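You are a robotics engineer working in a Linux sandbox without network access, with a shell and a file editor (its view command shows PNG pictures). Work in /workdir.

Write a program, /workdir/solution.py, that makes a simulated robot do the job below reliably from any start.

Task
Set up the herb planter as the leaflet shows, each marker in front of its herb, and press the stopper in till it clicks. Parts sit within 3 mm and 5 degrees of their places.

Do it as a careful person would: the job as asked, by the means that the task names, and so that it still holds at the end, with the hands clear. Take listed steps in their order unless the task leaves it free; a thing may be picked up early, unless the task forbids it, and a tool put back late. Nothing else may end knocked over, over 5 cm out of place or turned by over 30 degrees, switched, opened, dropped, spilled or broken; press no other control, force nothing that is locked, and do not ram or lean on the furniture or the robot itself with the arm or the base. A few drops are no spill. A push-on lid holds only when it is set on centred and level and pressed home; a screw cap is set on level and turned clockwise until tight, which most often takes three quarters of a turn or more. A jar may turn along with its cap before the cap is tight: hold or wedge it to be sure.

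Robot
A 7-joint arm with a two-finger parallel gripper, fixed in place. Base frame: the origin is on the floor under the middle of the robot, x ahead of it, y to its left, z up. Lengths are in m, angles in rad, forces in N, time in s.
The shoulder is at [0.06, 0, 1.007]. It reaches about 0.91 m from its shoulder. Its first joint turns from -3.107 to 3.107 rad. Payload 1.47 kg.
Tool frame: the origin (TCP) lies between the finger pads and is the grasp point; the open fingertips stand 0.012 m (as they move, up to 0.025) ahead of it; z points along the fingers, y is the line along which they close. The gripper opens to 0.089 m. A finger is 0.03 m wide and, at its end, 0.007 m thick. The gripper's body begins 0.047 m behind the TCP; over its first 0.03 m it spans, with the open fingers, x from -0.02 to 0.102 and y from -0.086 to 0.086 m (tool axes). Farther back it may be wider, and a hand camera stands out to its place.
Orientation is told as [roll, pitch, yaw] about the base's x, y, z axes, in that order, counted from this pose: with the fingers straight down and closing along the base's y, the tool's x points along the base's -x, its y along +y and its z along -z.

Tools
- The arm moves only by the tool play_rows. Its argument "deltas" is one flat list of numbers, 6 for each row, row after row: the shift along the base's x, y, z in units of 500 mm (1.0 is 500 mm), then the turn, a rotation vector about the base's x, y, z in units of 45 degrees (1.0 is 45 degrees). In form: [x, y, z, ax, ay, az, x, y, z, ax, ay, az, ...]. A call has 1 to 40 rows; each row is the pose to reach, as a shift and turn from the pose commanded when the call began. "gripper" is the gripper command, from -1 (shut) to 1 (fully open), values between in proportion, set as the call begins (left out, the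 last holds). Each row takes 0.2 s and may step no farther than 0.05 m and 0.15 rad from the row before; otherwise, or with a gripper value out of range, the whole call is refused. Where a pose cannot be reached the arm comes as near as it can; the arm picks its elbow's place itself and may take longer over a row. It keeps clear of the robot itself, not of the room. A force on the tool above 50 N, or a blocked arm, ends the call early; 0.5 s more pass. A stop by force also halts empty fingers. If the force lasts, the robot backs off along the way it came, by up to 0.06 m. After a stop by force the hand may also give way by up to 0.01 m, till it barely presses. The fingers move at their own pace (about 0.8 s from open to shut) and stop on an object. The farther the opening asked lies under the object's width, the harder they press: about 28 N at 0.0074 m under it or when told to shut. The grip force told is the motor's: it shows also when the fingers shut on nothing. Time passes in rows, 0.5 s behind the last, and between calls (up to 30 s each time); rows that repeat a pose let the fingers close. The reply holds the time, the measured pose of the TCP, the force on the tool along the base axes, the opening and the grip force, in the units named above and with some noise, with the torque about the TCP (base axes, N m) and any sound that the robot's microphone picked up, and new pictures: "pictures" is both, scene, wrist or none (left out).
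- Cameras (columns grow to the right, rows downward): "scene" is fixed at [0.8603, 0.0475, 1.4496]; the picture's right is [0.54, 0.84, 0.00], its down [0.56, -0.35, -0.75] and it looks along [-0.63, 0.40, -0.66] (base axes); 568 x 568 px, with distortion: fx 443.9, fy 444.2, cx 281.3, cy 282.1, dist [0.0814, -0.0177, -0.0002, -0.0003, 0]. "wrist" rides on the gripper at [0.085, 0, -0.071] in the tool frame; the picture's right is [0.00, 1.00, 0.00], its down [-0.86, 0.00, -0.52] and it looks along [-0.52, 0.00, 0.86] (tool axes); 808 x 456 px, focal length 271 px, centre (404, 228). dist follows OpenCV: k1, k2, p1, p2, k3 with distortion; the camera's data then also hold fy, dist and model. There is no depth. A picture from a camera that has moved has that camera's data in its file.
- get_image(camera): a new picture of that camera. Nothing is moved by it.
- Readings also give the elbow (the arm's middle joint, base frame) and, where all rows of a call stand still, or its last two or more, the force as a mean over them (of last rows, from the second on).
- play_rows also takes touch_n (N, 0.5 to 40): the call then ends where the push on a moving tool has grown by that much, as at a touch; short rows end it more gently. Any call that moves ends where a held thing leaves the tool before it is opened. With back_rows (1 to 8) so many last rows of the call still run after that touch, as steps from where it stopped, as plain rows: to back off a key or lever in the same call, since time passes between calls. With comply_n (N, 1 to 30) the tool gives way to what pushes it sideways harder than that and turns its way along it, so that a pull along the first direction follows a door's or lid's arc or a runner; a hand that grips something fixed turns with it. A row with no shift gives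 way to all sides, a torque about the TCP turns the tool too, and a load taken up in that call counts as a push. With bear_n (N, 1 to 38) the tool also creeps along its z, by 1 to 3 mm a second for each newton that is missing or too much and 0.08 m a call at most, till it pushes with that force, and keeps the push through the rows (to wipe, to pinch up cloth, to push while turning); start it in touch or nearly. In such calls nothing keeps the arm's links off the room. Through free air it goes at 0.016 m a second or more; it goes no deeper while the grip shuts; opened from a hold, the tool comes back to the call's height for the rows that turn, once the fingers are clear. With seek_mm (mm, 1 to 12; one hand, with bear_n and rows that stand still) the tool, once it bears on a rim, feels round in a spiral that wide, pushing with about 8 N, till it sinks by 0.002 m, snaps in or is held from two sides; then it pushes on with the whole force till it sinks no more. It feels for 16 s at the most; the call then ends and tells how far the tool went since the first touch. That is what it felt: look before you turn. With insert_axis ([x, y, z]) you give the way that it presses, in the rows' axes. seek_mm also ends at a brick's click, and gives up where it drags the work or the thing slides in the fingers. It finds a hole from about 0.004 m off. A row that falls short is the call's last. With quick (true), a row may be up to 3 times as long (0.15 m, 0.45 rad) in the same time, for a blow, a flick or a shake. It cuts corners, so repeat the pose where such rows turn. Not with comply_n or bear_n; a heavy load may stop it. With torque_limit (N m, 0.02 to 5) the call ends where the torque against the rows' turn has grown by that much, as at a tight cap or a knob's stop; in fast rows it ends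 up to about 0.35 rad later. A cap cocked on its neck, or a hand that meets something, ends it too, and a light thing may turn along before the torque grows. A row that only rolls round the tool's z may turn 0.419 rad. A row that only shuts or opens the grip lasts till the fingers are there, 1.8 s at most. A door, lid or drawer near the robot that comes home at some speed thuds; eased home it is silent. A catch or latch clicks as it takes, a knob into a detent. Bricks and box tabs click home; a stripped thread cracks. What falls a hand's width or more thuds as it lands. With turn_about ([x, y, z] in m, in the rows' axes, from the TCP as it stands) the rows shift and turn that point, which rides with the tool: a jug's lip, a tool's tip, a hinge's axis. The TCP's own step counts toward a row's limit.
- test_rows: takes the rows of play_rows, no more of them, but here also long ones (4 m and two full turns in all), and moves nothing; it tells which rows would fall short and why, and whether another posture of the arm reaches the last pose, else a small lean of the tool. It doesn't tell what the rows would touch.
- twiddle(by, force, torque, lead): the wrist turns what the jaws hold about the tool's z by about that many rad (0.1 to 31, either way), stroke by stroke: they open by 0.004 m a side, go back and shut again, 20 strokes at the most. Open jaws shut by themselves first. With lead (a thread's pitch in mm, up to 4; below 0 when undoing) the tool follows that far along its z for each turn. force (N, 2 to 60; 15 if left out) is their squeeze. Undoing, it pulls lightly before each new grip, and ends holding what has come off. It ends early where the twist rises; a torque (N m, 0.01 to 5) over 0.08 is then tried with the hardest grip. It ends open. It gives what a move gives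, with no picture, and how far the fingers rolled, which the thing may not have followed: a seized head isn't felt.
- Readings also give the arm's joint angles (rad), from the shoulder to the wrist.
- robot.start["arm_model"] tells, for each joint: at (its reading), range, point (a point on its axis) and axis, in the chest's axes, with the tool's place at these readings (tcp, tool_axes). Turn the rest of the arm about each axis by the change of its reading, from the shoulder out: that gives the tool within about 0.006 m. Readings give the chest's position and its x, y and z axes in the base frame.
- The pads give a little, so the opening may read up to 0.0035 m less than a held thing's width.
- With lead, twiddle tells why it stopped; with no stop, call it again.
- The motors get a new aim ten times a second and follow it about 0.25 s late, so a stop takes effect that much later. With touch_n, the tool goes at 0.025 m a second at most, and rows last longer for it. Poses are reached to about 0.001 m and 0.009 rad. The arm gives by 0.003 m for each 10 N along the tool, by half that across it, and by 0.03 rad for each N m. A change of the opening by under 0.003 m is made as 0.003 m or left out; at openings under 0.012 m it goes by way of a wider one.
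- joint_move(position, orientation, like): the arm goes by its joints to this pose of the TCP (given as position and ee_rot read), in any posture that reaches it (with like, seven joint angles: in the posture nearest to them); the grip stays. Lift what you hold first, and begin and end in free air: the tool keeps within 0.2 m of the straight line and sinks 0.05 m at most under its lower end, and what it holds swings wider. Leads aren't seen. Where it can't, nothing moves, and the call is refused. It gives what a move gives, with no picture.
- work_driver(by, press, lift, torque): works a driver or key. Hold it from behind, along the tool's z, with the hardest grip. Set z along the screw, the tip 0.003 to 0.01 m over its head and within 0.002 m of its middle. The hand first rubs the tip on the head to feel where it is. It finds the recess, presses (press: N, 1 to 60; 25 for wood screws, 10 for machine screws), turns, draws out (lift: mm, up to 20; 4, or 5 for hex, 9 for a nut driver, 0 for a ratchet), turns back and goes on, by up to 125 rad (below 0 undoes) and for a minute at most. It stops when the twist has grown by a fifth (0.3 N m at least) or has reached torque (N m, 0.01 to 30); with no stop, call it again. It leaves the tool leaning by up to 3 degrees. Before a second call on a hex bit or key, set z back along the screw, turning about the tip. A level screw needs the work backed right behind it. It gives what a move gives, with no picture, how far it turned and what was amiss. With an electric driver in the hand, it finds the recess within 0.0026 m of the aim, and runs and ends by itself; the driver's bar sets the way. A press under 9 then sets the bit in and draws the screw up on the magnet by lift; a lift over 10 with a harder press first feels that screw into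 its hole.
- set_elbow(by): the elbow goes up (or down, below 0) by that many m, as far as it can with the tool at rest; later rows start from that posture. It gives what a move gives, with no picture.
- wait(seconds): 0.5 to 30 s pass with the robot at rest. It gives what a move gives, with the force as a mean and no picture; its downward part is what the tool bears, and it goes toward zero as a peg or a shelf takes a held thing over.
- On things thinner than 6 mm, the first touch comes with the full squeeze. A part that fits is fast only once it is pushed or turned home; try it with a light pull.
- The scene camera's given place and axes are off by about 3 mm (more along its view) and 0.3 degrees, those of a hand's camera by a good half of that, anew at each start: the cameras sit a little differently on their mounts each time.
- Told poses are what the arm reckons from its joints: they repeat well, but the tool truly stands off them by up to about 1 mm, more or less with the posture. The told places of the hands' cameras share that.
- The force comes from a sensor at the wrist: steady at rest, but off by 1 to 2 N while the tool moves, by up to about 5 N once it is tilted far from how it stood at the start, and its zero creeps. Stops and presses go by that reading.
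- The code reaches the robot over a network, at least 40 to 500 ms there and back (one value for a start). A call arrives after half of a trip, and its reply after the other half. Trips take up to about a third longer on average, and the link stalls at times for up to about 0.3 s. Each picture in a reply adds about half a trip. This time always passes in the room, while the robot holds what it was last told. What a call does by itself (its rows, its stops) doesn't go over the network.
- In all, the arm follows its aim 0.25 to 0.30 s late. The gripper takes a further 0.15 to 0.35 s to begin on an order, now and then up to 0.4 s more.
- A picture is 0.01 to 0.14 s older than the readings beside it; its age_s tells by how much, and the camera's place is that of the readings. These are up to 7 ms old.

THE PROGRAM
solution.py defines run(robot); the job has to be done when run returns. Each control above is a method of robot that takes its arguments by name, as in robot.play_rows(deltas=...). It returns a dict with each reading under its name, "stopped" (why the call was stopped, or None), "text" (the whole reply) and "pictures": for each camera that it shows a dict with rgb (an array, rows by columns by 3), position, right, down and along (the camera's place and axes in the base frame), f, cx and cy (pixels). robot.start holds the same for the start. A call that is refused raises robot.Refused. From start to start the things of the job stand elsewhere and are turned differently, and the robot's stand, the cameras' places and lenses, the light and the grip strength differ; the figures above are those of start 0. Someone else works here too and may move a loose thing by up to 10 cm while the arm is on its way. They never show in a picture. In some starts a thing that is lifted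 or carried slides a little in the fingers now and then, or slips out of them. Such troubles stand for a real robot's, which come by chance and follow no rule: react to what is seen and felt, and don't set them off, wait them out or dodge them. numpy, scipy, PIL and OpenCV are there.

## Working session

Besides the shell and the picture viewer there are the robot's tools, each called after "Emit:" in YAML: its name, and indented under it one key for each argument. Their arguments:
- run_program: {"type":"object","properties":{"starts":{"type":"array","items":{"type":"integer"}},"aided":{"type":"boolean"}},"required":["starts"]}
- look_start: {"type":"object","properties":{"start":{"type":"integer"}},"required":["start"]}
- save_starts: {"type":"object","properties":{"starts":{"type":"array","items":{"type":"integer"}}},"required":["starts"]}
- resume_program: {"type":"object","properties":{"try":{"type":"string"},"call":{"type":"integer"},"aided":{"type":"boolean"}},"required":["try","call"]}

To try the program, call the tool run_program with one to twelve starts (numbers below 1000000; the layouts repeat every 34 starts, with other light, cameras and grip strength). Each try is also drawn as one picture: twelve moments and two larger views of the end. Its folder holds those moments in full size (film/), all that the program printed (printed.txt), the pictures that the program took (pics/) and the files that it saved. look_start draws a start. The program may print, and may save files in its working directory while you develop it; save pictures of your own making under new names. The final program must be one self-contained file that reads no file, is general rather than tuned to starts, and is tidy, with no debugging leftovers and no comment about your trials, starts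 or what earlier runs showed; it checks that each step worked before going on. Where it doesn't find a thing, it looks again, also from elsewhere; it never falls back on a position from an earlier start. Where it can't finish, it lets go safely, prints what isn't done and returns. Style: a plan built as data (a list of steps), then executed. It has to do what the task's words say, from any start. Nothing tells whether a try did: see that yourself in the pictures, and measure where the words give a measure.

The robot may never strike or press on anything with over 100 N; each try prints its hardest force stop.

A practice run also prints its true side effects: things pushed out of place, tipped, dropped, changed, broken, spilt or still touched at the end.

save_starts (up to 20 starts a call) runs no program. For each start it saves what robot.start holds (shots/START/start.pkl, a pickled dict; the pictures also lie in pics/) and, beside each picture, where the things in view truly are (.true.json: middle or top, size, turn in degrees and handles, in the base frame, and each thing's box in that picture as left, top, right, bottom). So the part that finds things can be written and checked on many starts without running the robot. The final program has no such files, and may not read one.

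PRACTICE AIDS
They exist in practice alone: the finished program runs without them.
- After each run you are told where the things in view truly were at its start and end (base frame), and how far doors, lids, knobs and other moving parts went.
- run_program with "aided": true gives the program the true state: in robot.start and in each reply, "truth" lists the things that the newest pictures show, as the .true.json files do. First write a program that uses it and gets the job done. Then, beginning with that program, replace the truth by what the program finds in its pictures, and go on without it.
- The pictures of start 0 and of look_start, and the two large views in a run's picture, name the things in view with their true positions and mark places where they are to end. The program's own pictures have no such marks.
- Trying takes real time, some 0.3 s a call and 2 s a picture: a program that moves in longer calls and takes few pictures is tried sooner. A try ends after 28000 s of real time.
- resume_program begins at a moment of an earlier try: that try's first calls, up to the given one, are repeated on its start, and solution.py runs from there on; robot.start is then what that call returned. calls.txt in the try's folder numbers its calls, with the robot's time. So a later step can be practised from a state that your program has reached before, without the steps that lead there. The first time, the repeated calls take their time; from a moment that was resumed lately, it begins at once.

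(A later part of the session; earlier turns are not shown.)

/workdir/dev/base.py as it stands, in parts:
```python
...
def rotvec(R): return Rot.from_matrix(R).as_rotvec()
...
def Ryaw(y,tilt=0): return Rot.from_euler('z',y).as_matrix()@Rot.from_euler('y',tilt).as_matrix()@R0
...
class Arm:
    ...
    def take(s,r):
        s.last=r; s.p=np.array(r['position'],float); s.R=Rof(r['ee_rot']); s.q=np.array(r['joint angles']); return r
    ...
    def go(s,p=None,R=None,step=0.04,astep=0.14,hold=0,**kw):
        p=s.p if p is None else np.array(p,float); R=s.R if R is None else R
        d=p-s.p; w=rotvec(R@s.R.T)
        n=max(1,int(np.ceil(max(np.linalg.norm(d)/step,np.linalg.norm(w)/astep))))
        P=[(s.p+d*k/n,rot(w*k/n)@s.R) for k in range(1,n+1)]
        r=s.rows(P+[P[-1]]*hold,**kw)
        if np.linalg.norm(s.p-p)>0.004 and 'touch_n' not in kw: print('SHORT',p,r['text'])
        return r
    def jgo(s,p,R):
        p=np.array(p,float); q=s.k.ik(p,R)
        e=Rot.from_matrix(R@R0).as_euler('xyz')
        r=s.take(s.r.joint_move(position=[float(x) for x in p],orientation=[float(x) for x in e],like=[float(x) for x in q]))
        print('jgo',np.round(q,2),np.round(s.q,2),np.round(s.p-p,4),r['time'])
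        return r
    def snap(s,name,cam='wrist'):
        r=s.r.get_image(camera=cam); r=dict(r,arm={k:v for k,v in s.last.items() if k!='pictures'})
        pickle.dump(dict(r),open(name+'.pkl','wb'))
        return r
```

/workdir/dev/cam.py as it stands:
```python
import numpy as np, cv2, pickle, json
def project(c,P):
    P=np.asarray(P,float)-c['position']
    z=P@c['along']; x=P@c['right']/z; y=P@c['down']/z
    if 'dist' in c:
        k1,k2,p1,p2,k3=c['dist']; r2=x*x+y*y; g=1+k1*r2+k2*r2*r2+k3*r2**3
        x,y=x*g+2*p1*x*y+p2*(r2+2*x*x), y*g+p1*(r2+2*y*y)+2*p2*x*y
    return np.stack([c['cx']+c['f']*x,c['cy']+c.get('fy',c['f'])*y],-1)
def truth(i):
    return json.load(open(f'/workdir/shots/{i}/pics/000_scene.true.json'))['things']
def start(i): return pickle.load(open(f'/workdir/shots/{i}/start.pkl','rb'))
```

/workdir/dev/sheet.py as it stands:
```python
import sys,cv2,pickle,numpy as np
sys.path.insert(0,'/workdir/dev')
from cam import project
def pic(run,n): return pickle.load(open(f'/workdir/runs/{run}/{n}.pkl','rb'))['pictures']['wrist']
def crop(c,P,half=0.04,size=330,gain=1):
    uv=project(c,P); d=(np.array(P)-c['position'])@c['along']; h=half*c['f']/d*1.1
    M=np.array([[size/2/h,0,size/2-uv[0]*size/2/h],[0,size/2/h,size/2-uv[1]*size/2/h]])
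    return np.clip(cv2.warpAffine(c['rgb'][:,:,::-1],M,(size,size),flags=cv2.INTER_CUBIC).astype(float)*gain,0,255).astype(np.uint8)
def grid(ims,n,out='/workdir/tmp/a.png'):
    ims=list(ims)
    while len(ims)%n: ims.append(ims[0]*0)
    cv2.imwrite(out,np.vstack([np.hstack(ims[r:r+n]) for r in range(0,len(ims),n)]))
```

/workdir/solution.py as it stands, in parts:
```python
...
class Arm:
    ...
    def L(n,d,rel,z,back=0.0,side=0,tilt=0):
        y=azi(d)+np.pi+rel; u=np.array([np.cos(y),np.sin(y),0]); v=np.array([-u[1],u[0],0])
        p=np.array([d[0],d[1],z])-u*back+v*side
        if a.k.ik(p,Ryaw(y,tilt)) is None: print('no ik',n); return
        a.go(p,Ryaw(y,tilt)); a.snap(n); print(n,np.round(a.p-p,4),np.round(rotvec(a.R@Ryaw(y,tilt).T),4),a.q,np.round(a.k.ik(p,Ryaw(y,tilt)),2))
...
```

View /workdir/tmp/a.png

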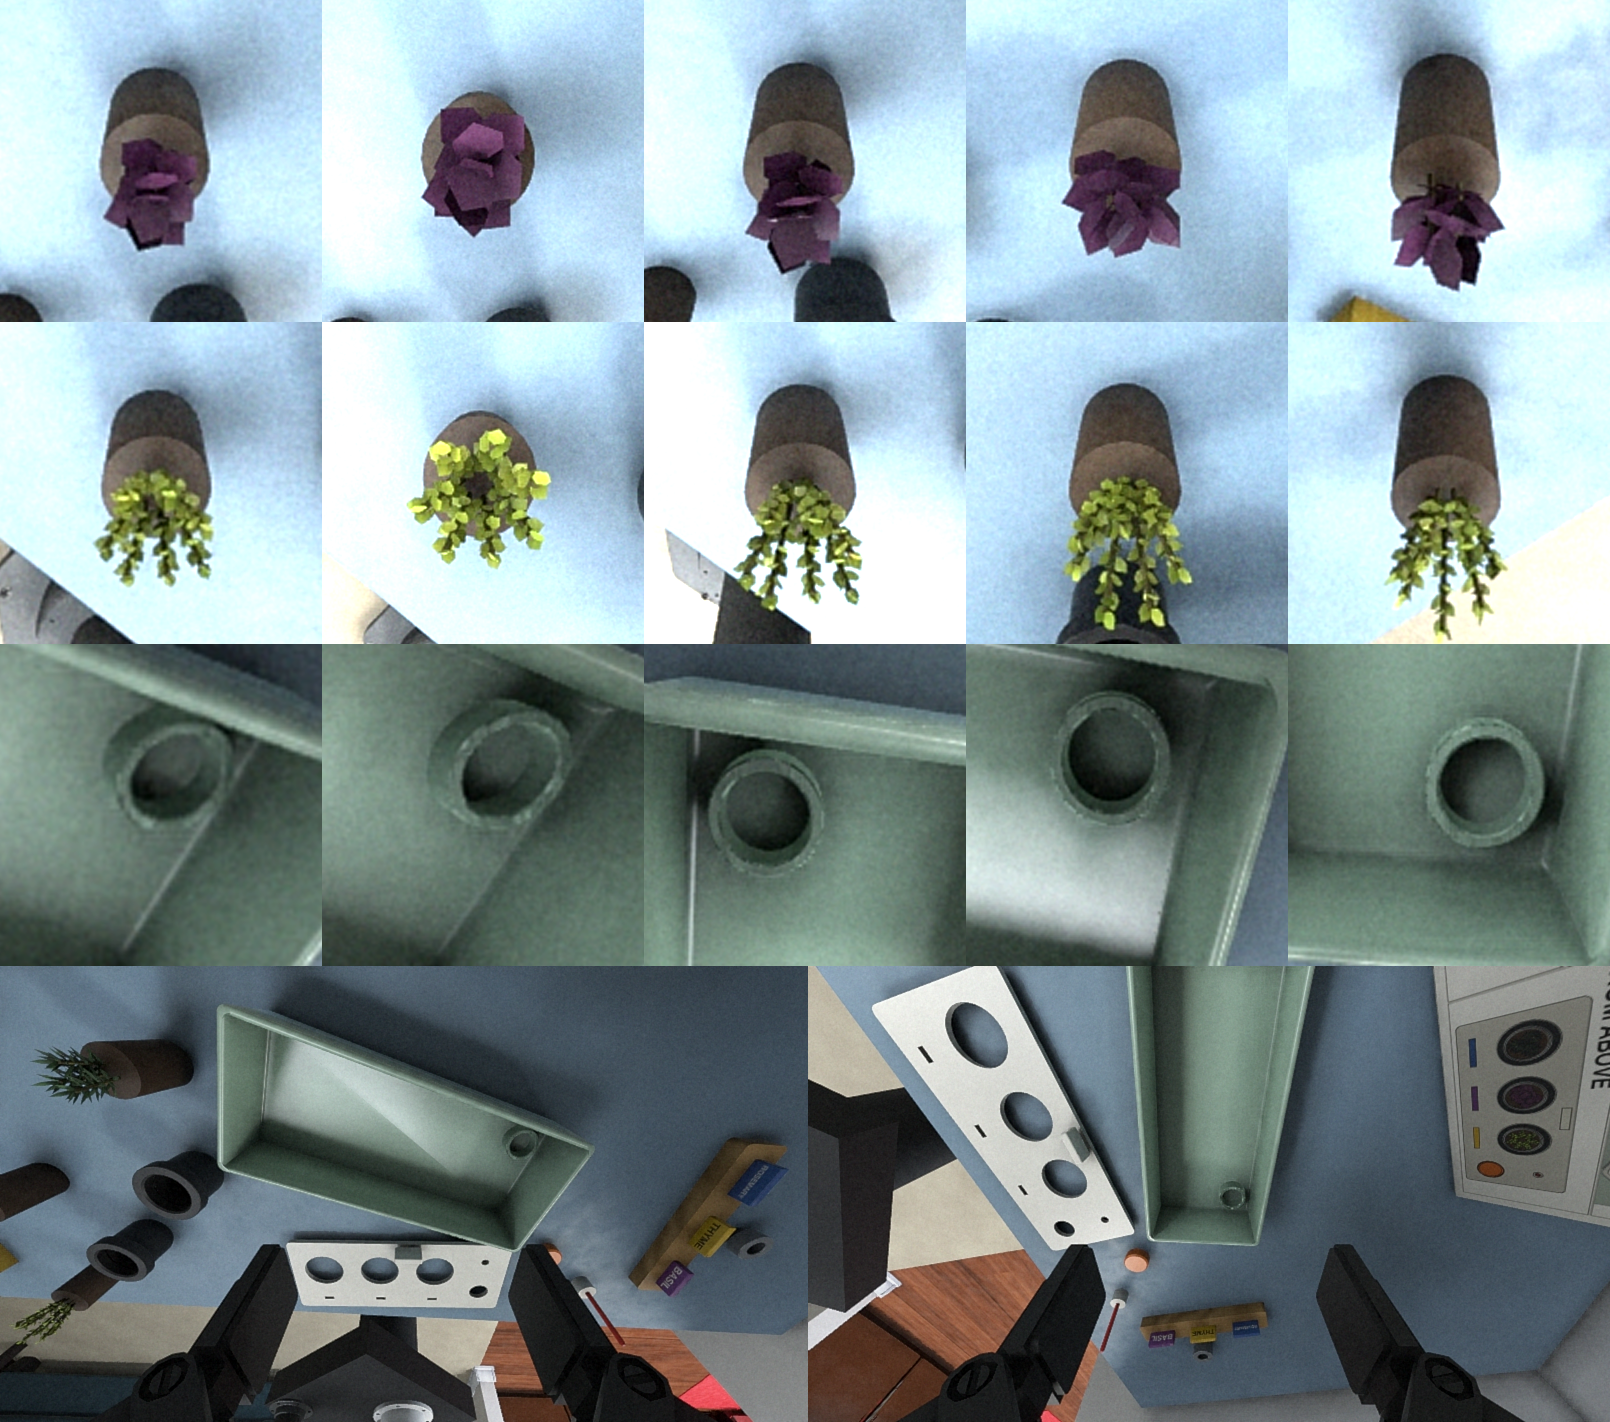

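```bash
cd /workdir; cat > dev/meas.py <<'E'
import sys,cv2,pickle,numpy as np
sys.path.insert(0,'/workdir/dev')
from scipy.optimize import least_squares
from scipy.spatial.transform import Rotation as Rot
from sheet import pic,grid,crop
def rot(v): return Rot.from_rotvec(v).as_matrix()
def camof(c,cal):
    R=np.array([c['right'],c['down'],c['along']]).T; U,_,V=np.linalg.svd(R); R=U@V
    return c['position']+R@cal[:3], R@rot(cal[3:6]), c['f']*(1+cal[6])
def proj(c,cal,X):
    o,R,f=camof(c,cal); Y=(X-o)@R
    return np.stack([c['cx']+cal[7]+f*Y[:,0]/Y[:,2],c['cy']+cal[8]+f*Y[:,1]/Y[:,2]],1)
def circ(x,y,z,r,n=32,a0=0,a1=2*np.pi):
    a=a0+(a1-a0)*(np.arange(n)+.5)/n
    return np.c_[x+r*np.cos(a),y+r*np.sin(a),np.full(n,z)],np.c_[-np.sin(a),np.cos(a),0*a]
def seg(a,b,n):
    a=np.array(a,float);b=np.array(b,float);t=(np.arange(n)+.5)/n
    return a+t[:,None]*(b-a),np.tile((b-a)/np.linalg.norm(b-a),(n,1))
def rect(x,y,z,w,h,n,m,cut):
    o=[]
    for s in(1,-1):
        o.append(seg([x-w/2+cut,y+s*h/2,z],[x+w/2-cut,y+s*h/2,z],n)); o.append(seg([x+s*w/2,y-h/2+cut,z],[x+s*w/2,y+h/2-cut,z],m))
    return o
def cat(L): return np.vstack([l[0] for l in L]),np.vstack([l[1] for l in L])
def prep(c):
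    if 'im' not in c: c['im']=cv2.GaussianBlur(c['rgb'].astype(np.float32),(0,0),0.7)
    return c['im']
def search(c,uv,n,rng):
    s=np.arange(-rng-1,rng+1.01,0.25); t=np.c_[-n[:,1],n[:,0]]; im=prep(c)
    v=0
    for k in(-1,0,1):
        q=(uv[:,None]+s[None,:,None]*n[:,None]+k*t[:,None]).astype(np.float32)
        v=v+cv2.remap(im,q[...,0],q[...,1],cv2.INTER_CUBIC)/3
    g=np.linalg.norm(v[:,4:]-v[:,:-4],axis=2); ss=s[2:-2]
    i=np.argmax(g[:,1:-1],1)+1; r=np.arange(len(i)); a,b,d=g[r,i-1],g[r,i],g[r,i+1]
    ok=(b>=a)&(b>=d)&(b>2.5)&(uv[:,0]>4)&(uv[:,0]<803)&(uv[:,1]>4)&(uv[:,1]<400)
    return ss[i]+0.125*(a-d)/np.minimum(a-2*b+d,-1e-6),ok
def fit(items,P,free,rngs=(6,3,2,1.5),prior={}):
    # items: (pic, fn(P,campos)->X,T)
    for rng in rngs:
        obs=[]; cal=np.array([P['c%d'%i] for i in range(9)])
        for c,fn in items:
            X,T=fn(P,c); uv=proj(c,cal,X); t=proj(c,cal,X+1e-4*T)-uv; t/=np.linalg.norm(t,axis=1)[:,None]; n=np.c_[t[:,1],-t[:,0]]
            d,ok=search(c,uv,n,rng); obs.append((uv+d[:,None]*n,n,ok))
        def res(x,split=False):
            Q=dict(P); Q.update(zip(free,x)); cal=np.array([Q['c%d'%i] for i in range(9)])
            r=[(((proj(c,cal,fn(Q,c)[0])-o)*n).sum(1))[ok] for (c,fn),(o,n,ok) in zip(items,obs)]
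            return r if split else np.concatenate(r)
        s=least_squares(res,[P[k] for k in free],loss='cauchy',f_scale=0.15*rng+0.1,x_scale=[1 if k in('c7','c8') else 1e-3 for k in free],max_nfev=15)
        P.update(zip(free,s.x))
    print('med res',np.round([np.median(np.abs(r)) for r in res(s.x,True)],2))
    print({k:round(float(P[k])*(1 if k in('c7','c8') else 1000),2) for k in free})
    return P
def place(X,T,x,y,a):
    R=rot([0,0,a]); return X@R.T+[x,y,0],T@R.T
def draw(c,P,X,centre,half,size=400,gain=1):
    cal=np.array([P['c%d'%i] for i in range(9)])
    from cam import project
    im=crop(c,centre,half,size,gain); uv0=project(c,centre); d=(np.array(centre)-c['position'])@c['along']; h=half*c['f']/d*1.1
    for u in (proj(c,cal,X)-uv0)*size/2/h+size/2:
        cv2.circle(im,(int(round(u[0]*8)),int(round(u[1]*8))),8,(0,255,0),-1,cv2.LINE_AA,3)
    return im
E
cat > tmp/m1.py <<'E'
from meas import *
P={'c%d'%i:0. for i in range(9)}
P.update(dx=.336,dy=.328,da=np.radians(-42),dz=.752,W=.27,H=.115,hx=-.025,hp=.07,hy=.012,hr=.0235,sx=-.025,sy=-.04,sw=.013,sh=.005,fx=.107,fy=-.027,fr=.012,gx=.107,gy=.028,gr=.0045)
def deck(P,c):
    z=P['dz']; L=rect(0,0,z,P['W'],P['H'],30,14,.01)
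    for k in(-1,0,1):
        L.append(circ(P['hx']+k*P['hp'],P['hy'],z,P['hr'],40)); L+=rect(P['sx']+k*P['hp'],P['sy'],z,P['sw'],P['sh'],5,2,.0012)
    L.append(circ(P['fx'],P['fy'],z,P['fr'],24)); L.append(circ(P['gx'],P['gy'],z,P['gr'],12))
    return place(*cat(L),P['dx'],P['dy'],P['da'])
if __name__=='__main__':
    cs=[pic('005_start2','deck%d'%i) for i in range(1,12)]
    it=[(c,deck) for c in cs]
    fit(it,P,['dx','dy','da','dz','c0','c1','c2','hx','hy','sx','sy','fx','fy','gx','gy'],(10,6,4))
    allf=['dx','dy','da','dz','W','H','hx','hp','hy','hr','sx','sy','sw','sh','fx','fy','fr','gx','gy','gr']+['c%d'%i for i in range(6)]
    fit(it,P,allf,(3,2,1.5))
    pickle.dump(P,open('/workdir/tmp/P.pkl','wb'))
    fit(it,dict(P),allf+['c6','c7','c8'],(1.5,1.5))
    grid([draw(cs[i],P,deck(P,None)[0],[P['dx'],P['dy'],P['dz']],.13,800) for i in (3,7)],2)
E
PYTHONPATH=dev python3 tmp/m1.py
```

```text
Traceback (most recent call last):
  File "/workdir/tmp/m1.py", line 1, in <module>
    from meas import *
  File "/workdir/dev/meas.py", line 1, in <module>
    import sys,cv2,pickle,numpy as np
ModuleNotFoundError: No module named 'cv2'
```

```bash
cd /workdir; echo $PYTHONPATH; PYTHONPATH=$PYTHONPATH:dev python3 tmp/m1.py
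```

```text
med res [0.4  0.38 0.31 0.35 0.37 0.29 0.39 0.18 0.34 0.31 0.32]
{'dx': 335.2, 'dy': 328.4, 'da': -728.5, 'dz': 751.51, 'c0': 0.87, 'c1': -0.47, 'c2': 6.53, 'hx': -25.05, 'hy': 11.94, 'sx': -25.0, 'sy': -39.96, 'fx': 105.66, 'fy': -23.95, 'gx': 105.67, 'gy': 29.93}
med res [0.22 0.19 0.19 0.19 0.24 0.22 0.22 0.27 0.14 0.14 0.13]
{'dx': 335.23, 'dy': 328.35, 'da': -729.99, 'dz': 752.05, 'W': 270.25, 'H': 115.37, 'hx': -25.1, 'hp': 69.99, 'hy': 12.04, 'hr': 23.87, 'sx': -25.15, 'sy': -40.06, 'sw': 12.65, 'sh': 4.58, 'fx': 106.01, 'fy': -24.02, 'fr': 12.24, 'gx': 106.04, 'gy': 30.05, 'gr': 4.63, 'c0': -0.21, 'c1': -1.03, 'c2': 5.39, 'c3': -2.69, 'c4': 4.83, 'c5': 1.76}
med res [0.21 0.21 0.18 0.19 0.24 0.21 0.23 0.27 0.13 0.13 0.13]
{'dx': 335.25, 'dy': 328.33, 'da': -729.61, 'dz': 751.71, 'W': 266.88, 'H': 113.93, 'hx': -24.81, 'hp': 69.11, 'hy': 11.87, 'hr': 23.57, 'sx': -24.84, 'sy': -39.57, 'sw': 12.48, 'sh': 4.52, 'fx': 104.69, 'fy': -23.73, 'fr': 12.1, 'gx': 104.72, 'gy': 29.67, 'gr': 4.57, 'c0': -0.3, 'c1': -0.92, 'c2': 5.63, 'c3': -3.81, 'c4': 4.33, 'c5': 1.39, 'c6': 13.21, 'c7': -0.26, 'c8': 0.48}
```

```bash
cd /workdir; cat > tmp/m2.py <<'E'
from meas import *
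P=pickle.load(open('/workdir/tmp/P.pkl','rb'))
r='007_start2'
def cpos(P,c): return camof(c,np.array([P['c%d'%i] for i in range(9)]))[0]
def near(P,c,x,y,z,rad,n=20,span=1.2):
    o=cpos(P,c); a=np.arctan2(o[1]-y,o[0]-x); return circ(x,y,z,rad,n,a-span,a+span)
def sides(P,c,x,y,z0,z1,r0,r1=None,n=8):
    o=cpos(P,c); a=np.arctan2(o[1]-y,o[0]-x); d=np.hypot(o[1]-y,o[0]-x); r1=r0 if r1 is None else r1
    b=np.arccos(min(r0/d,1)); return [seg([x+r0*np.cos(a+s*b),y+r0*np.sin(a+s*b),z0],[x+r1*np.cos(a+s*b),y+r1*np.sin(a+s*b),z1],n) for s in(1,-1)]
out=[]
def job(name,ks,fn,init,free,half,gain=1,zc=0.76,show=2):
    P.update(init); cs=[pic(r,name+k) for k in ks]; print(name)
    fit([(c,fn) for c in cs],P,['x','y'],(5,3))
    fit([(c,fn) for c in cs],P,['x','y']+free,(3,2.5,2,1.5))
    for c in cs[-show:]: out.append(draw(c,P,fn(P,c)[0],[P['x'],P['y'],zc],half,400,gain))
job('stop','01364',lambda P,c:cat([circ(P['x'],P['y'],P['z'],P['r1'],32),near(P,c,P['x'],P['y'],P['z2'],P['r2']),near(P,c,P['x'],P['y'],P['z3'],P['r2'],span=1.0)]),dict(x=.497,y=.24,z=.759,r1=.014,r2=.016,z2=.757,z3=.747),['z','r1','r2','z2','z3'],.025,zc=.752,show=1)
job('neck','0136245',lambda P,c:cat([circ(P['x'],P['y'],P['z'],P['r1'],32),circ(P['x'],P['y'],P['z'],P['r2'],24),near(P,c,P['x'],P['y'],P['z3'],P['r1'],span=1.0)]),dict(x=.684,y=.112,z=.765,r1=.016,r2=.009,z3=.751),['z','r1','r2','z3'],.025,1.5,zc=.755,show=1)
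job('cup','013624',lambda P,c:cat([circ(P['x'],P['y'],P['z'],P['r1'],32),circ(P['x'],P['y'],P['z'],P['r2'],24),near(P,c,P['x'],P['y'],.741,P['r3'],span=1.0)]+sides(P,c,P['x'],P['y'],.745,.76,P['r4'])),dict(x=.155,y=.569,z=.792,r1=.027,r2=.02,r3=.021,r4=.0225),['z','r1','r2','r3','r4'],.04,2.5,zc=.77,show=2)
job('thy','03624',lambda P,c:cat([near(P,c,P['x'],P['y'],P['z'],P['r1'],32,1.6),near(P,c,P['x'],P['y'],.74,P['r3'],span=1.0)]+sides(P,c,P['x'],P['y'],.75,.79,P['r4'],P['r5'])),dict(x=.063,y=.579,z=.80,r1=.018,r3=.017,r4=.018,r5=.018),['z','r1','r3','r4','r5'],.045,2,zc=.78,show=1)
job('float','036245',lambda P,c:cat([circ(P['x'],P['y'],P['z'],P['r1'],32),near(P,c,P['x'],P['y'],.74,P['r3'],span=1.0)]+sides(P,c,P['x'],P['y'],.78,.822,P['r4'],n=14)),dict(x=.51,y=.154,z=.76,r1=.011,r3=.011,r4=.003),['z','r1','r3','r4'],.05,1,zc=.785,show=1)
def mark(P,c):
    return place(*cat(rect(0,0,P['z'],P['w'],P['t'],14,3,.001)),P['x'],P['y'],P['a'])
job('mark','013624',mark,dict(x=.599,y=.127,z=.78,w=.04,t=.007,a=np.radians(45)),['z','w','t','a'],.03,1.5,zc=.77,show=2)
def pl(P,c):
    return place(*cat(rect(0,0,P['z'],P['w'],P['t'],30,14,.012)+[circ(P['sx_'],P['sy_'],P['sz_'],P['sr_'],24)]),P['x'],P['y'],P['a'])
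job('pl','1234567',pl,dict(x=.464,y=.469,z=.805,w=.27,t=.115,a=np.radians(-60),sx_=.106,sy_=.03,sz_=.755,sr_=.0145),['z','w','t','a','sx_','sy_','sz_','sr_'],.13,1.2,zc=.78,show=0)
cs=[pic(r,'pl'+k) for k in '3567']
S=place(np.array([[.106,.03,.76]]),np.zeros((1,3)),P['x'],P['y'],P['a'])[0][0]
for c in cs: out.append(draw(c,P,pl(P,c)[0],S,.04,400,1.2))
grid(out,4)
E
PYTHONPATH=$PYTHONPATH:dev python3 tmp/m2.py
```

```text
stop
med res [1.61 1.43 1.14 0.53 1.91]
{'x': 495.81, 'y': 239.92}
med res [0.34 0.28 0.25 0.13 0.18]
{'x': 495.77, 'y': 240.19, 'z': 758.03, 'r1': 14.24, 'r2': 16.17, 'z2': 755.76, 'z3': 745.13}
neck
med res [0.67 1.05 1.33 1.34 0.54 1.69 2.08]
{'x': 683.79, 'y': 112.87}
med res [0.27 0.84 0.2  0.3  0.42 0.52 0.3 ]
{'x': 682.67, 'y': 112.52, 'z': 762.86, 'r1': 16.84, 'r2': 8.91, 'z3': 748.58}
cup
med res [0.69 0.89 1.05 1.14 0.77 1.77]
{'x': 153.81, 'y': 570.07}
med res [0.32 0.5  0.3  0.2  0.46 0.5 ]
{'x': 153.83, 'y': 569.19, 'z': 790.5, 'r1': 27.61, 'r2': 20.34, 'r3': 21.61, 'r4': 23.55}
thy
med res [0.48 0.51 0.29 0.41 0.63]
{'x': 61.94, 'y': 579.25}
med res [0.12 0.18 0.34 0.36 0.32]
{'x': 62.09, 'y': 579.12, 'z': 796.31, 'r1': 17.98, 'r3': 17.09, 'r4': 17.89, 'r5': 17.89}
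float
med res [0.44 0.33 0.36 0.41 0.47 0.63]
{'x': 508.24, 'y': 154.88}
med res [0.21 0.15 0.23 0.19 0.19 0.27]
{'x': 508.21, 'y': 154.76, 'z': 758.63, 'r1': 11.07, 'r3': 11.0, 'r4': 2.81}
mark
med res [0.46 0.43 1.31 1.07 0.61 1.66]
{'x': 598.18, 'y': 126.87}
med res [0.18 0.4  0.12 0.66 0.45 0.34]
{'x': 597.55, 'y': 126.81, 'z': 778.44, 'w': 39.19, 't': 6.57, 'a': 785.1}
pl
med res [1.89 1.45 0.82 0.79 0.74 2.33 1.42]
{'x': 463.7, 'y': 466.89}
med res [0.66 0.4  0.34 0.35 0.76 0.95 0.51]
{'x': 463.72, 'y': 467.84, 'z': 802.11, 'w': 272.47, 't': 114.74, 'a': -1047.55, 'sx_': 105.64, 'sy_': 30.54, 'sz_': 757.27, 'sr_': 13.2}
```

View /workdir/tmp/a.png

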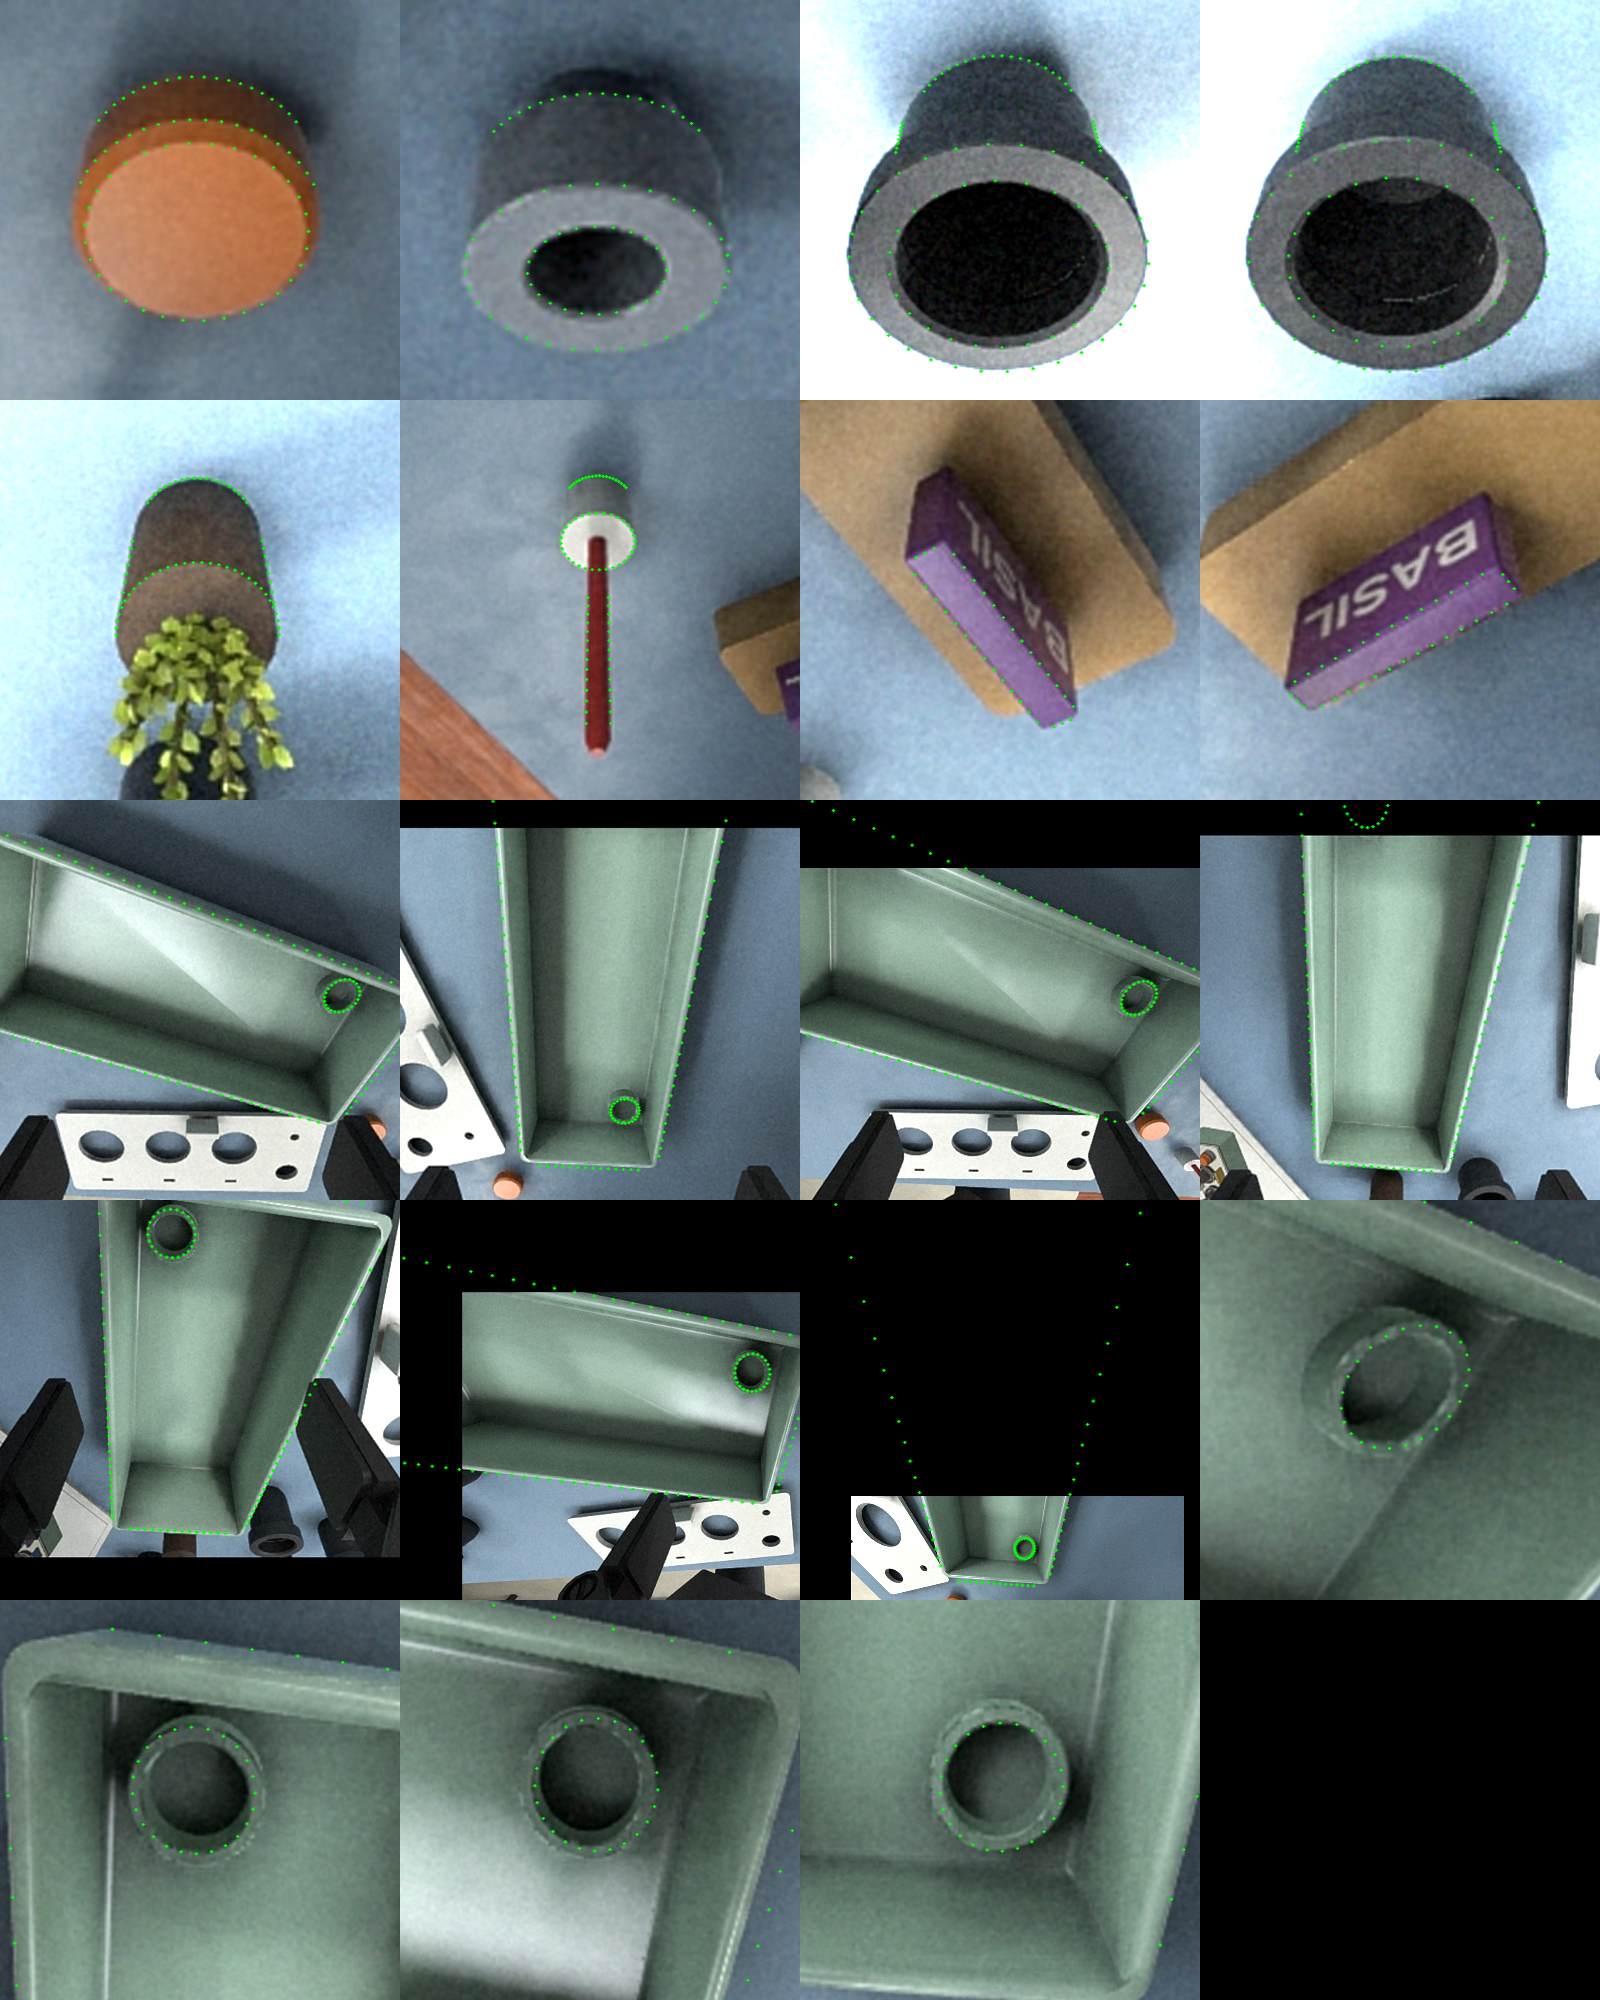

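```bash
cd /workdir; cat dev/base.py > solution.py; cat >> solution.py <<'E'
def run(robot):
    a=Arm(robot)
    P=np.array([0.56,0.32,0.85]); az=np.arctan2(P[1],P[0]-0.06); R=Ryaw(az+np.pi)
    a.jgo([P[0],P[1],1.0],R); a.go(P,R)
    def raw(d,n=1,**kw):
        return a.take(robot.play_rows(deltas=[d[0]/.5,d[1]/.5,d[2]/.5,0,0,0]*n,**kw))
    p0=a.p.copy(); R0_=a.R.copy()
    def show(t): print(t,np.round((a.p-p0)*1000,1),np.round(rotvec(a.R@R0_.T)*1000,0),a.last['force'],a.last['time'])
    for i in range(2): raw([0,0,0],2); show('still')
    for i in range(8): raw([.0003,0,0]); show('x+.3')
    for i in range(8): raw([-.0003,0,0]); show('x-.3')
    for i in range(3): raw([0,0,0],2); show('still')
    for i in range(8): raw([0,0,-.001]); show('z-1')
    for g in (1,.6,.3,0,-.3,-.6,-.85,-1):
        a.go([P[0],P[1],0.775],R,gripper=g,hold=3); a.snap('g%d'%round((g+1)*100))
        w=a.last['gripper_width']
        a.go([P[0],P[1],0.745],R,touch_n=3,step=0.002); print(g,w,a.p,a.last['force'],a.last['stopped'],a.last['time'])
    print(a.last['text'])
    a.go([P[0],P[1],0.8],R); robot.get_image(camera='scene')
E
```

```text
(no output)
```

Emit:
run_program:
  starts: [2]

```text
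start 2: the program ran to its end; ended at 53 s after 57 calls; force stops 0; side effects: herb base is still touched; picture: runs/008_start2/film.png
truly, at the start (base frame, m): green herb planter middle [0.464, 0.469, 0.772], turned -60.0 degrees; water level float middle [0.51, 0.154, 0.784], turned -23.0 degrees; planter deck middle [0.336, 0.328, 0.757], turned -42.0 degrees; planting cup middle [0.291, 0.804, 0.766], turned -36.0 degrees; rosemary seedling middle [0.354, 0.643, 0.791], turned -114.0 degrees; rosemary marker middle [0.693, 0.22, 0.762], turned 45.0 degrees; planting cup middle [0.155, 0.569, 0.766], turned -141.0 degrees; purple basil seedling middle [0.148, 0.675, 0.791], turned 36.0 degrees; basil marker middle [0.599, 0.127, 0.762], turned 45.0 degrees; planting cup middle [0.279, 0.574, 0.766], turned 127.0 degrees; golden thyme seedling middle [0.063, 0.579, 0.791], turned -3.0 degrees; thyme marker middle [0.646, 0.173, 0.762], turned 45.0 degrees; filler neck middle [0.684, 0.112, 0.752], turned -144.0 degrees; filler stopper middle [0.497, 0.24, 0.749], turned 40.0 degrees; marker holder middle [0.646, 0.173, 0.749], turned -45.0 degrees
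truly, at the end (base frame, m): green herb planter middle [0.485, 0.423, 0.78], turned -60.0 degrees; water level float middle [0.51, 0.154, 0.784], turned -23.0 degrees; planter deck middle [0.336, 0.328, 0.757], turned -42.0 degrees; planting cup middle [0.291, 0.804, 0.766], turned -36.0 degrees; rosemary seedling middle [0.354, 0.643, 0.791], turned -114.0 degrees; rosemary marker middle [0.693, 0.22, 0.762], turned 45.0 degrees; planting cup middle [0.155, 0.569, 0.766], turned -141.0 degrees; purple basil seedling middle [0.148, 0.675, 0.791], turned 36.0 degrees; basil marker middle [0.599, 0.127, 0.762], turned 45.0 degrees; planting cup middle [0.279, 0.574, 0.766], turned 127.0 degrees; golden thyme seedling middle [0.063, 0.579, 0.791], turned -3.0 degrees; thyme marker middle [0.646, 0.173, 0.762], turned 45.0 degrees; filler neck middle [0.684, 0.112, 0.752], turned -144.0 degrees; filler stopper middle [0.497, 0.24, 0.749], turned 40.0 degrees; marker holder middle [0.646, 0.173, 0.749], turned -45.0 degrees; leaflet middle [0.625, 0.717, 0.873], turned -28.0 degrees
along as the tool got 47.2
SHORT [0.56  0.32  0.775] time: 48.6
position: [0.5566, 0.3295, 0.7811]
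ee_rot: [0.007, 0.007, -2.562]
force: [-7.0, 8.0, 9.7]
mean force: [-6.32, 8.0, 9.23]
ft_torque: [-0.56, -0.39, -0.2]
gripper_width: 0.0331
grasp_force: 14.2
joint angles: [0.567, 0.646, 0.024, 1.693, -0.03, 0.798, 0.028]
elbow: [0.2429, 0.118, 1.209]
joints allow a turn about the tool's z of: [3.665, -3.491]
chest position: [-0.0002, 0.0002, 1.0071]
chest axes: [[1.0, 0.0, 0.0003], [0.0, 1.0, -0.0001], [-0.0003, 0.0001, 1.0]]
-0.85 0.0331 [0.5566 0.3295 0.7812] [-0.2, 1.0, 0.9] stopped in row 2: the force on the tool changed by as much as was asked; the commanded pose now lies on the row's line, as far along as the tool got 49.7
SHORT [0.56  0.32  0.775] time: 51.1
position: [0.5566, 0.3293, 0.7811]
ee_rot: [0.004, 0.007, -2.56]
force: [-6.2, 8.8, 8.2]
mean force: [-6.42, 8.41, 8.75]
ft_torque: [-0.6, -0.35, -0.14]
gripper_width: 0.0331
grasp_force: 15.1
joint angles: [0.564, 0.646, 0.026, 1.693, -0.028, 0.796, 0.023]
elbow: [0.2441, 0.1183, 1.209]
joints allow a turn about the tool's z of: [3.665, -3.491]
chest position: [-0.0002, 0.0002, 1.0071]
chest axes: [[1.0, 0.0, 0.0003], [0.0, 1.0, -0.0001], [-0.0003, 0.0001, 1.0]]
-1 0.0331 [0.5567 0.3292 0.7812] [-1.1, 0.5, 1.2] stopped in row 1: the force on the tool changed by as much as was asked; the commanded pose now lies on the row's line, as far along as the tool got 52.0
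time: 52.0
position: [0.5567, 0.3292, 0.7812]
ee_rot: [0.016, 0.005, -2.568]
force: [-1.1, 0.5, 1.2]
ft_torque: [-0.23, -0.37, -0.2]
gripper_width: 0.0329
grasp_force: 15.0
joint angles: [0.574, 0.646, 0.017, 1.693, -0.037, 0.798, 0.04]
elbow: [0.2428, 0.1191, 1.209]
joints allow a turn about the tool's z of: [3.491, -3.491]
chest position: [0.0001, 0.0001, 1.0071]
chest axes: [[1.0, 0.0, 0.0], [0.0, 1.0, 0.0], [0.0, 0.0, 1.0]]
stopped in row 1: the force on the tool changed by as much as was asked; the commanded pose now lies on the row's line, as far along as the tool got
SHORT [0.56 0.32 0.8 ] time: 52.8
position: [0.5597, 0.3187, 0.7962]
ee_rot: [0.009, -0.003, -2.571]
force: [0.6, 1.0, -7.1]
ft_torque: [-0.58, -0.34, -0.25]
gripper_width: 0.0348
grasp_force: 14.7
joint angles: [0.552, 0.613, 0.023, 1.695, -0.028, 0.836, 0.017]
elbow: [0.2399, 0.1121, 1.2159]
joints allow a turn about the tool's z of: [3.665, -3.491]
chest position: [0.0003, 0.0002, 1.0071]
chest axes: [[1.0, 0.0, -0.0002], [0.0, 1.0, -0.0001], [0.0002, 0.0001, 1.0]]
```

```bash
cd /workdir; head -32 runs/008_start2/printed.txt | cut -c1-120; sed -i 's/P=np.array(\[0.56,0.32,0.85\])/P=np.array([0.5,0.18,0.85])/; s/^    for i in range.*//' solution.py; sed -i "s/a.last\['stopped'\],//" solution.py
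```

```text
jgo [0.57 0.42 0.   1.4  0.   1.33 0.  ] [ 0.56  0.42  0.    1.4  -0.    1.33  0.  ] [ 0.     -0.0002  0.    ] 3.5
still [-0.4  0.  -1. ] [ 0. -0. -1.] [0.1, 0.1, 0.0] 6.0
still [-0.4  0.  -1. ] [ 0. -0. -1.] [0.2, 0.1, -0.2] 7.0
x+.3 [-0.4  0.  -1. ] [ 0. -0. -1.] [0.1, 0.0, -0.1] 7.8
x+.3 [ 0.7 -0.4 -0.8] [ 0. -0. -1.] [0.0, 0.3, -0.1] 8.6
x+.3 [ 0.7 -0.3 -0.7] [ 0. -0. -1.] [-0.2, 0.1, 0.1] 9.4
x+.3 [ 0.7 -0.3 -0.7] [ 0. -0. -1.] [0.0, 0.0, 0.1] 10.2
x+.3 [ 1.7 -0.5 -0.8] [ 0. -0. -1.] [0.1, 0.2, 0.2] 11.1
x+.3 [ 1.7 -0.4 -0.7] [ 0. -0. -1.] [-0.1, 0.0, 0.0] 11.9
x+.3 [ 1.7 -0.4 -0.7] [ 0. -0. -1.] [-0.1, 0.1, 0.3] 12.7
x+.3 [ 1.7 -0.4 -0.7] [ 0. -0. -1.] [-0.1, 0.1, 0.2] 13.5
x-.3 [ 1.7 -0.4 -0.7] [ 0. -0. -1.] [0.3, 0.1, 0.0] 14.3
x-.3 [ 1.7 -0.4 -0.7] [ 0. -0. -1.] [-0.2, 0.0, 0.0] 15.1
x-.3 [ 1.7 -0.4 -0.7] [ 0. -0. -1.] [-0.1, 0.1, 0.1] 16.0
x-.3 [ 0.6 -0.2 -0.7] [ 0. -0. -1.] [-0.3, 0.3, 0.1] 16.8
x-.3 [ 0.5 -0.2 -0.7] [ 0. -0. -1.] [-0.4, 0.1, 0.5] 17.6
x-.3 [ 0.5 -0.2 -0.7] [ 0. -0. -1.] [-0.1, -0.1, 0.2] 18.4
x-.3 [ 0.5 -0.2 -0.7] [ 0. -0. -1.] [-0.4, -0.1, 0.2] 19.2
x-.3 [-0.4 -0.1 -0.7] [0. 0. 0.] [0.2, 0.2, 0.2] 20.0
still [-0.4 -0.2 -0.9] [ 0. -0. -1.] [0.1, 0.4, 0.1] 21.0
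still [-0.4 -0.2 -0.8] [ 0. -0. -1.] [-0.1, -0.1, 0.4] 22.0
still [-0.4 -0.2 -0.8] [ 0. -0. -1.] [0.0, -0.1, 0.0] 23.1
z-1 [-0.5 -0.5 -2. ] [ 0. -0. -1.] [-0.2, 0.0, 0.1] 23.9
z-1 [-0.3 -0.3 -2.9] [ 0. -0. -1.] [0.1, 0.1, 0.3] 24.7
z-1 [-0.5 -0.3 -4.1] [ 0. -0. -1.] [-0.1, 0.3, 0.2] 25.5
z-1 [-0.1 -0.3 -4.9] [ 0. -0. -1.] [-0.1, 0.3, 0.2] 26.3
z-1 [-0.3 -0.4 -6.2] [ 0. -0. -1.] [0.0, 0.0, 0.4] 27.1
z-1 [-0.5 -0.6 -7. ] [ 0. -0. -1.] [-0.2, 0.2, 0.2] 27.9
z-1 [-0.5 -0.6 -7.9] [ 0. -0. -1.] [-0.3, 0.1, 0.2] 28.8
z-1 [-0.3 -0.3 -9.2] [ 0. -0. -1.] [0.0, 0.2, 0.1] 29.6
SHORT [0.56  0.32  0.775] time: 31.2
position: [0.555, 0.3403, 0.7984]
```

Emit:
run_program:
  starts: [8]

```text
start 8: the program ran to its end; ended at 37 s after 28 calls; force stops 0; side effects: none; picture: runs/009_start8/film.png
truly, at the start (base frame, m): green herb planter middle [0.366, 0.428, 0.772], turned -46.0 degrees; water level float middle [0.382, 0.168, 0.784], turned -33.0 degrees; planter deck middle [0.272, 0.302, 0.757], turned -45.0 degrees; planting cup middle [0.312, 0.8, 0.766], turned 114.0 degrees; rosemary seedling middle [0.055, 0.614, 0.791], turned 37.0 degrees; rosemary marker middle [0.66, 0.273, 0.762], turned 73.0 degrees; planting cup middle [0.113, 0.459, 0.766], turned 89.0 degrees; purple basil seedling middle [0.279, 0.641, 0.791], turned 28.0 degrees; basil marker middle [0.622, 0.147, 0.762], turned 73.0 degrees; planting cup middle [0.434, 0.541, 0.766], turned -40.0 degrees; golden thyme seedling middle [0.131, 0.603, 0.791], turned 54.0 degrees; thyme marker middle [0.641, 0.21, 0.762], turned 73.0 degrees; filler neck middle [0.578, 0.39, 0.752], turned 159.0 degrees; filler stopper middle [0.515, 0.316, 0.749], turned -49.0 degrees
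truly, at the end (base frame, m): green herb planter middle [0.366, 0.428, 0.772], turned -46.0 degrees; water level float middle [0.382, 0.168, 0.784], turned -33.0 degrees; planter deck middle [0.272, 0.302, 0.757], turned -45.0 degrees; rosemary marker middle [0.66, 0.273, 0.762], turned 73.0 degrees; planting cup middle [0.113, 0.459, 0.766], turned 89.0 degrees; basil marker middle [0.622, 0.147, 0.762], turned 73.0 degrees; thyme marker middle [0.641, 0.21, 0.762], turned 73.0 degrees; filler stopper middle [0.515, 0.316, 0.749], turned -49.0 degrees; marker holder middle [0.641, 0.21, 0.749], turned -17.0 degrees; leaflet middle [0.622, 0.611, 0.873], turned -52.0 degrees
jgo [ 0.39 -0.    0.    1.95  0.    1.2   0.  ] [ 0.77  0.   -0.39  1.94  0.    1.2  -0.  ] [ 0.0005 -0.0006 -0.0003] 2.9
1 0.0889 [0.4998 0.1799 0.7524] [0.0, 0.1, 0.4] 9.2
0.6 0.0707 [0.5003 0.1803 0.7585] [-0.1, -0.1, 0.5] 13.4
0.3 0.0578 [0.4999 0.1802 0.7616] [0.2, -0.1, 0.5] 17.2
0 0.0448 [0.4997 0.1801 0.7637] [-0.3, 0.0, 0.6] 20.9
-0.3 0.0308 [0.5004 0.1798 0.765 ] [-0.1, -0.1, 0.7] 24.9
-0.6 0.0175 [0.5004 0.1803 0.7654] [0.3, 0.2, 0.6] 29.0
-0.85 0.0072 [0.4999 0.1799 0.7651] [0.2, 0.0, 0.1] 32.4
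-1 0.0 [0.5001 0.18   0.7644] [0.1, 0.1, 0.4] 35.9
time: 35.9
position: [0.5001, 0.18, 0.7644]
ee_rot: [0.0, 0.0, -2.758]
force: [0.1, 0.1, 0.4]
ft_torque: [-0.02, 0.01, 0.0]
gripper_width: 0.0
grasp_force: 10.3
joint angles: [0.658, 0.379, -0.265, 2.22, 0.182, 0.562, -0.126]
elbow: [0.1911, 0.0841, 1.2612]
joints allow a turn about the tool's z of: [3.84, -3.84]
chest position: [-0.0001, -0.0, 1.007]
chest axes: [[1.0, 0.0, 0.0], [0.0, 1.0, 0.0], [0.0, 0.0, 1.0]]
stopped in row 7: the force on the tool changed by as much as was asked; the commanded pose now lies on the row's line, as far along as the tool got
```

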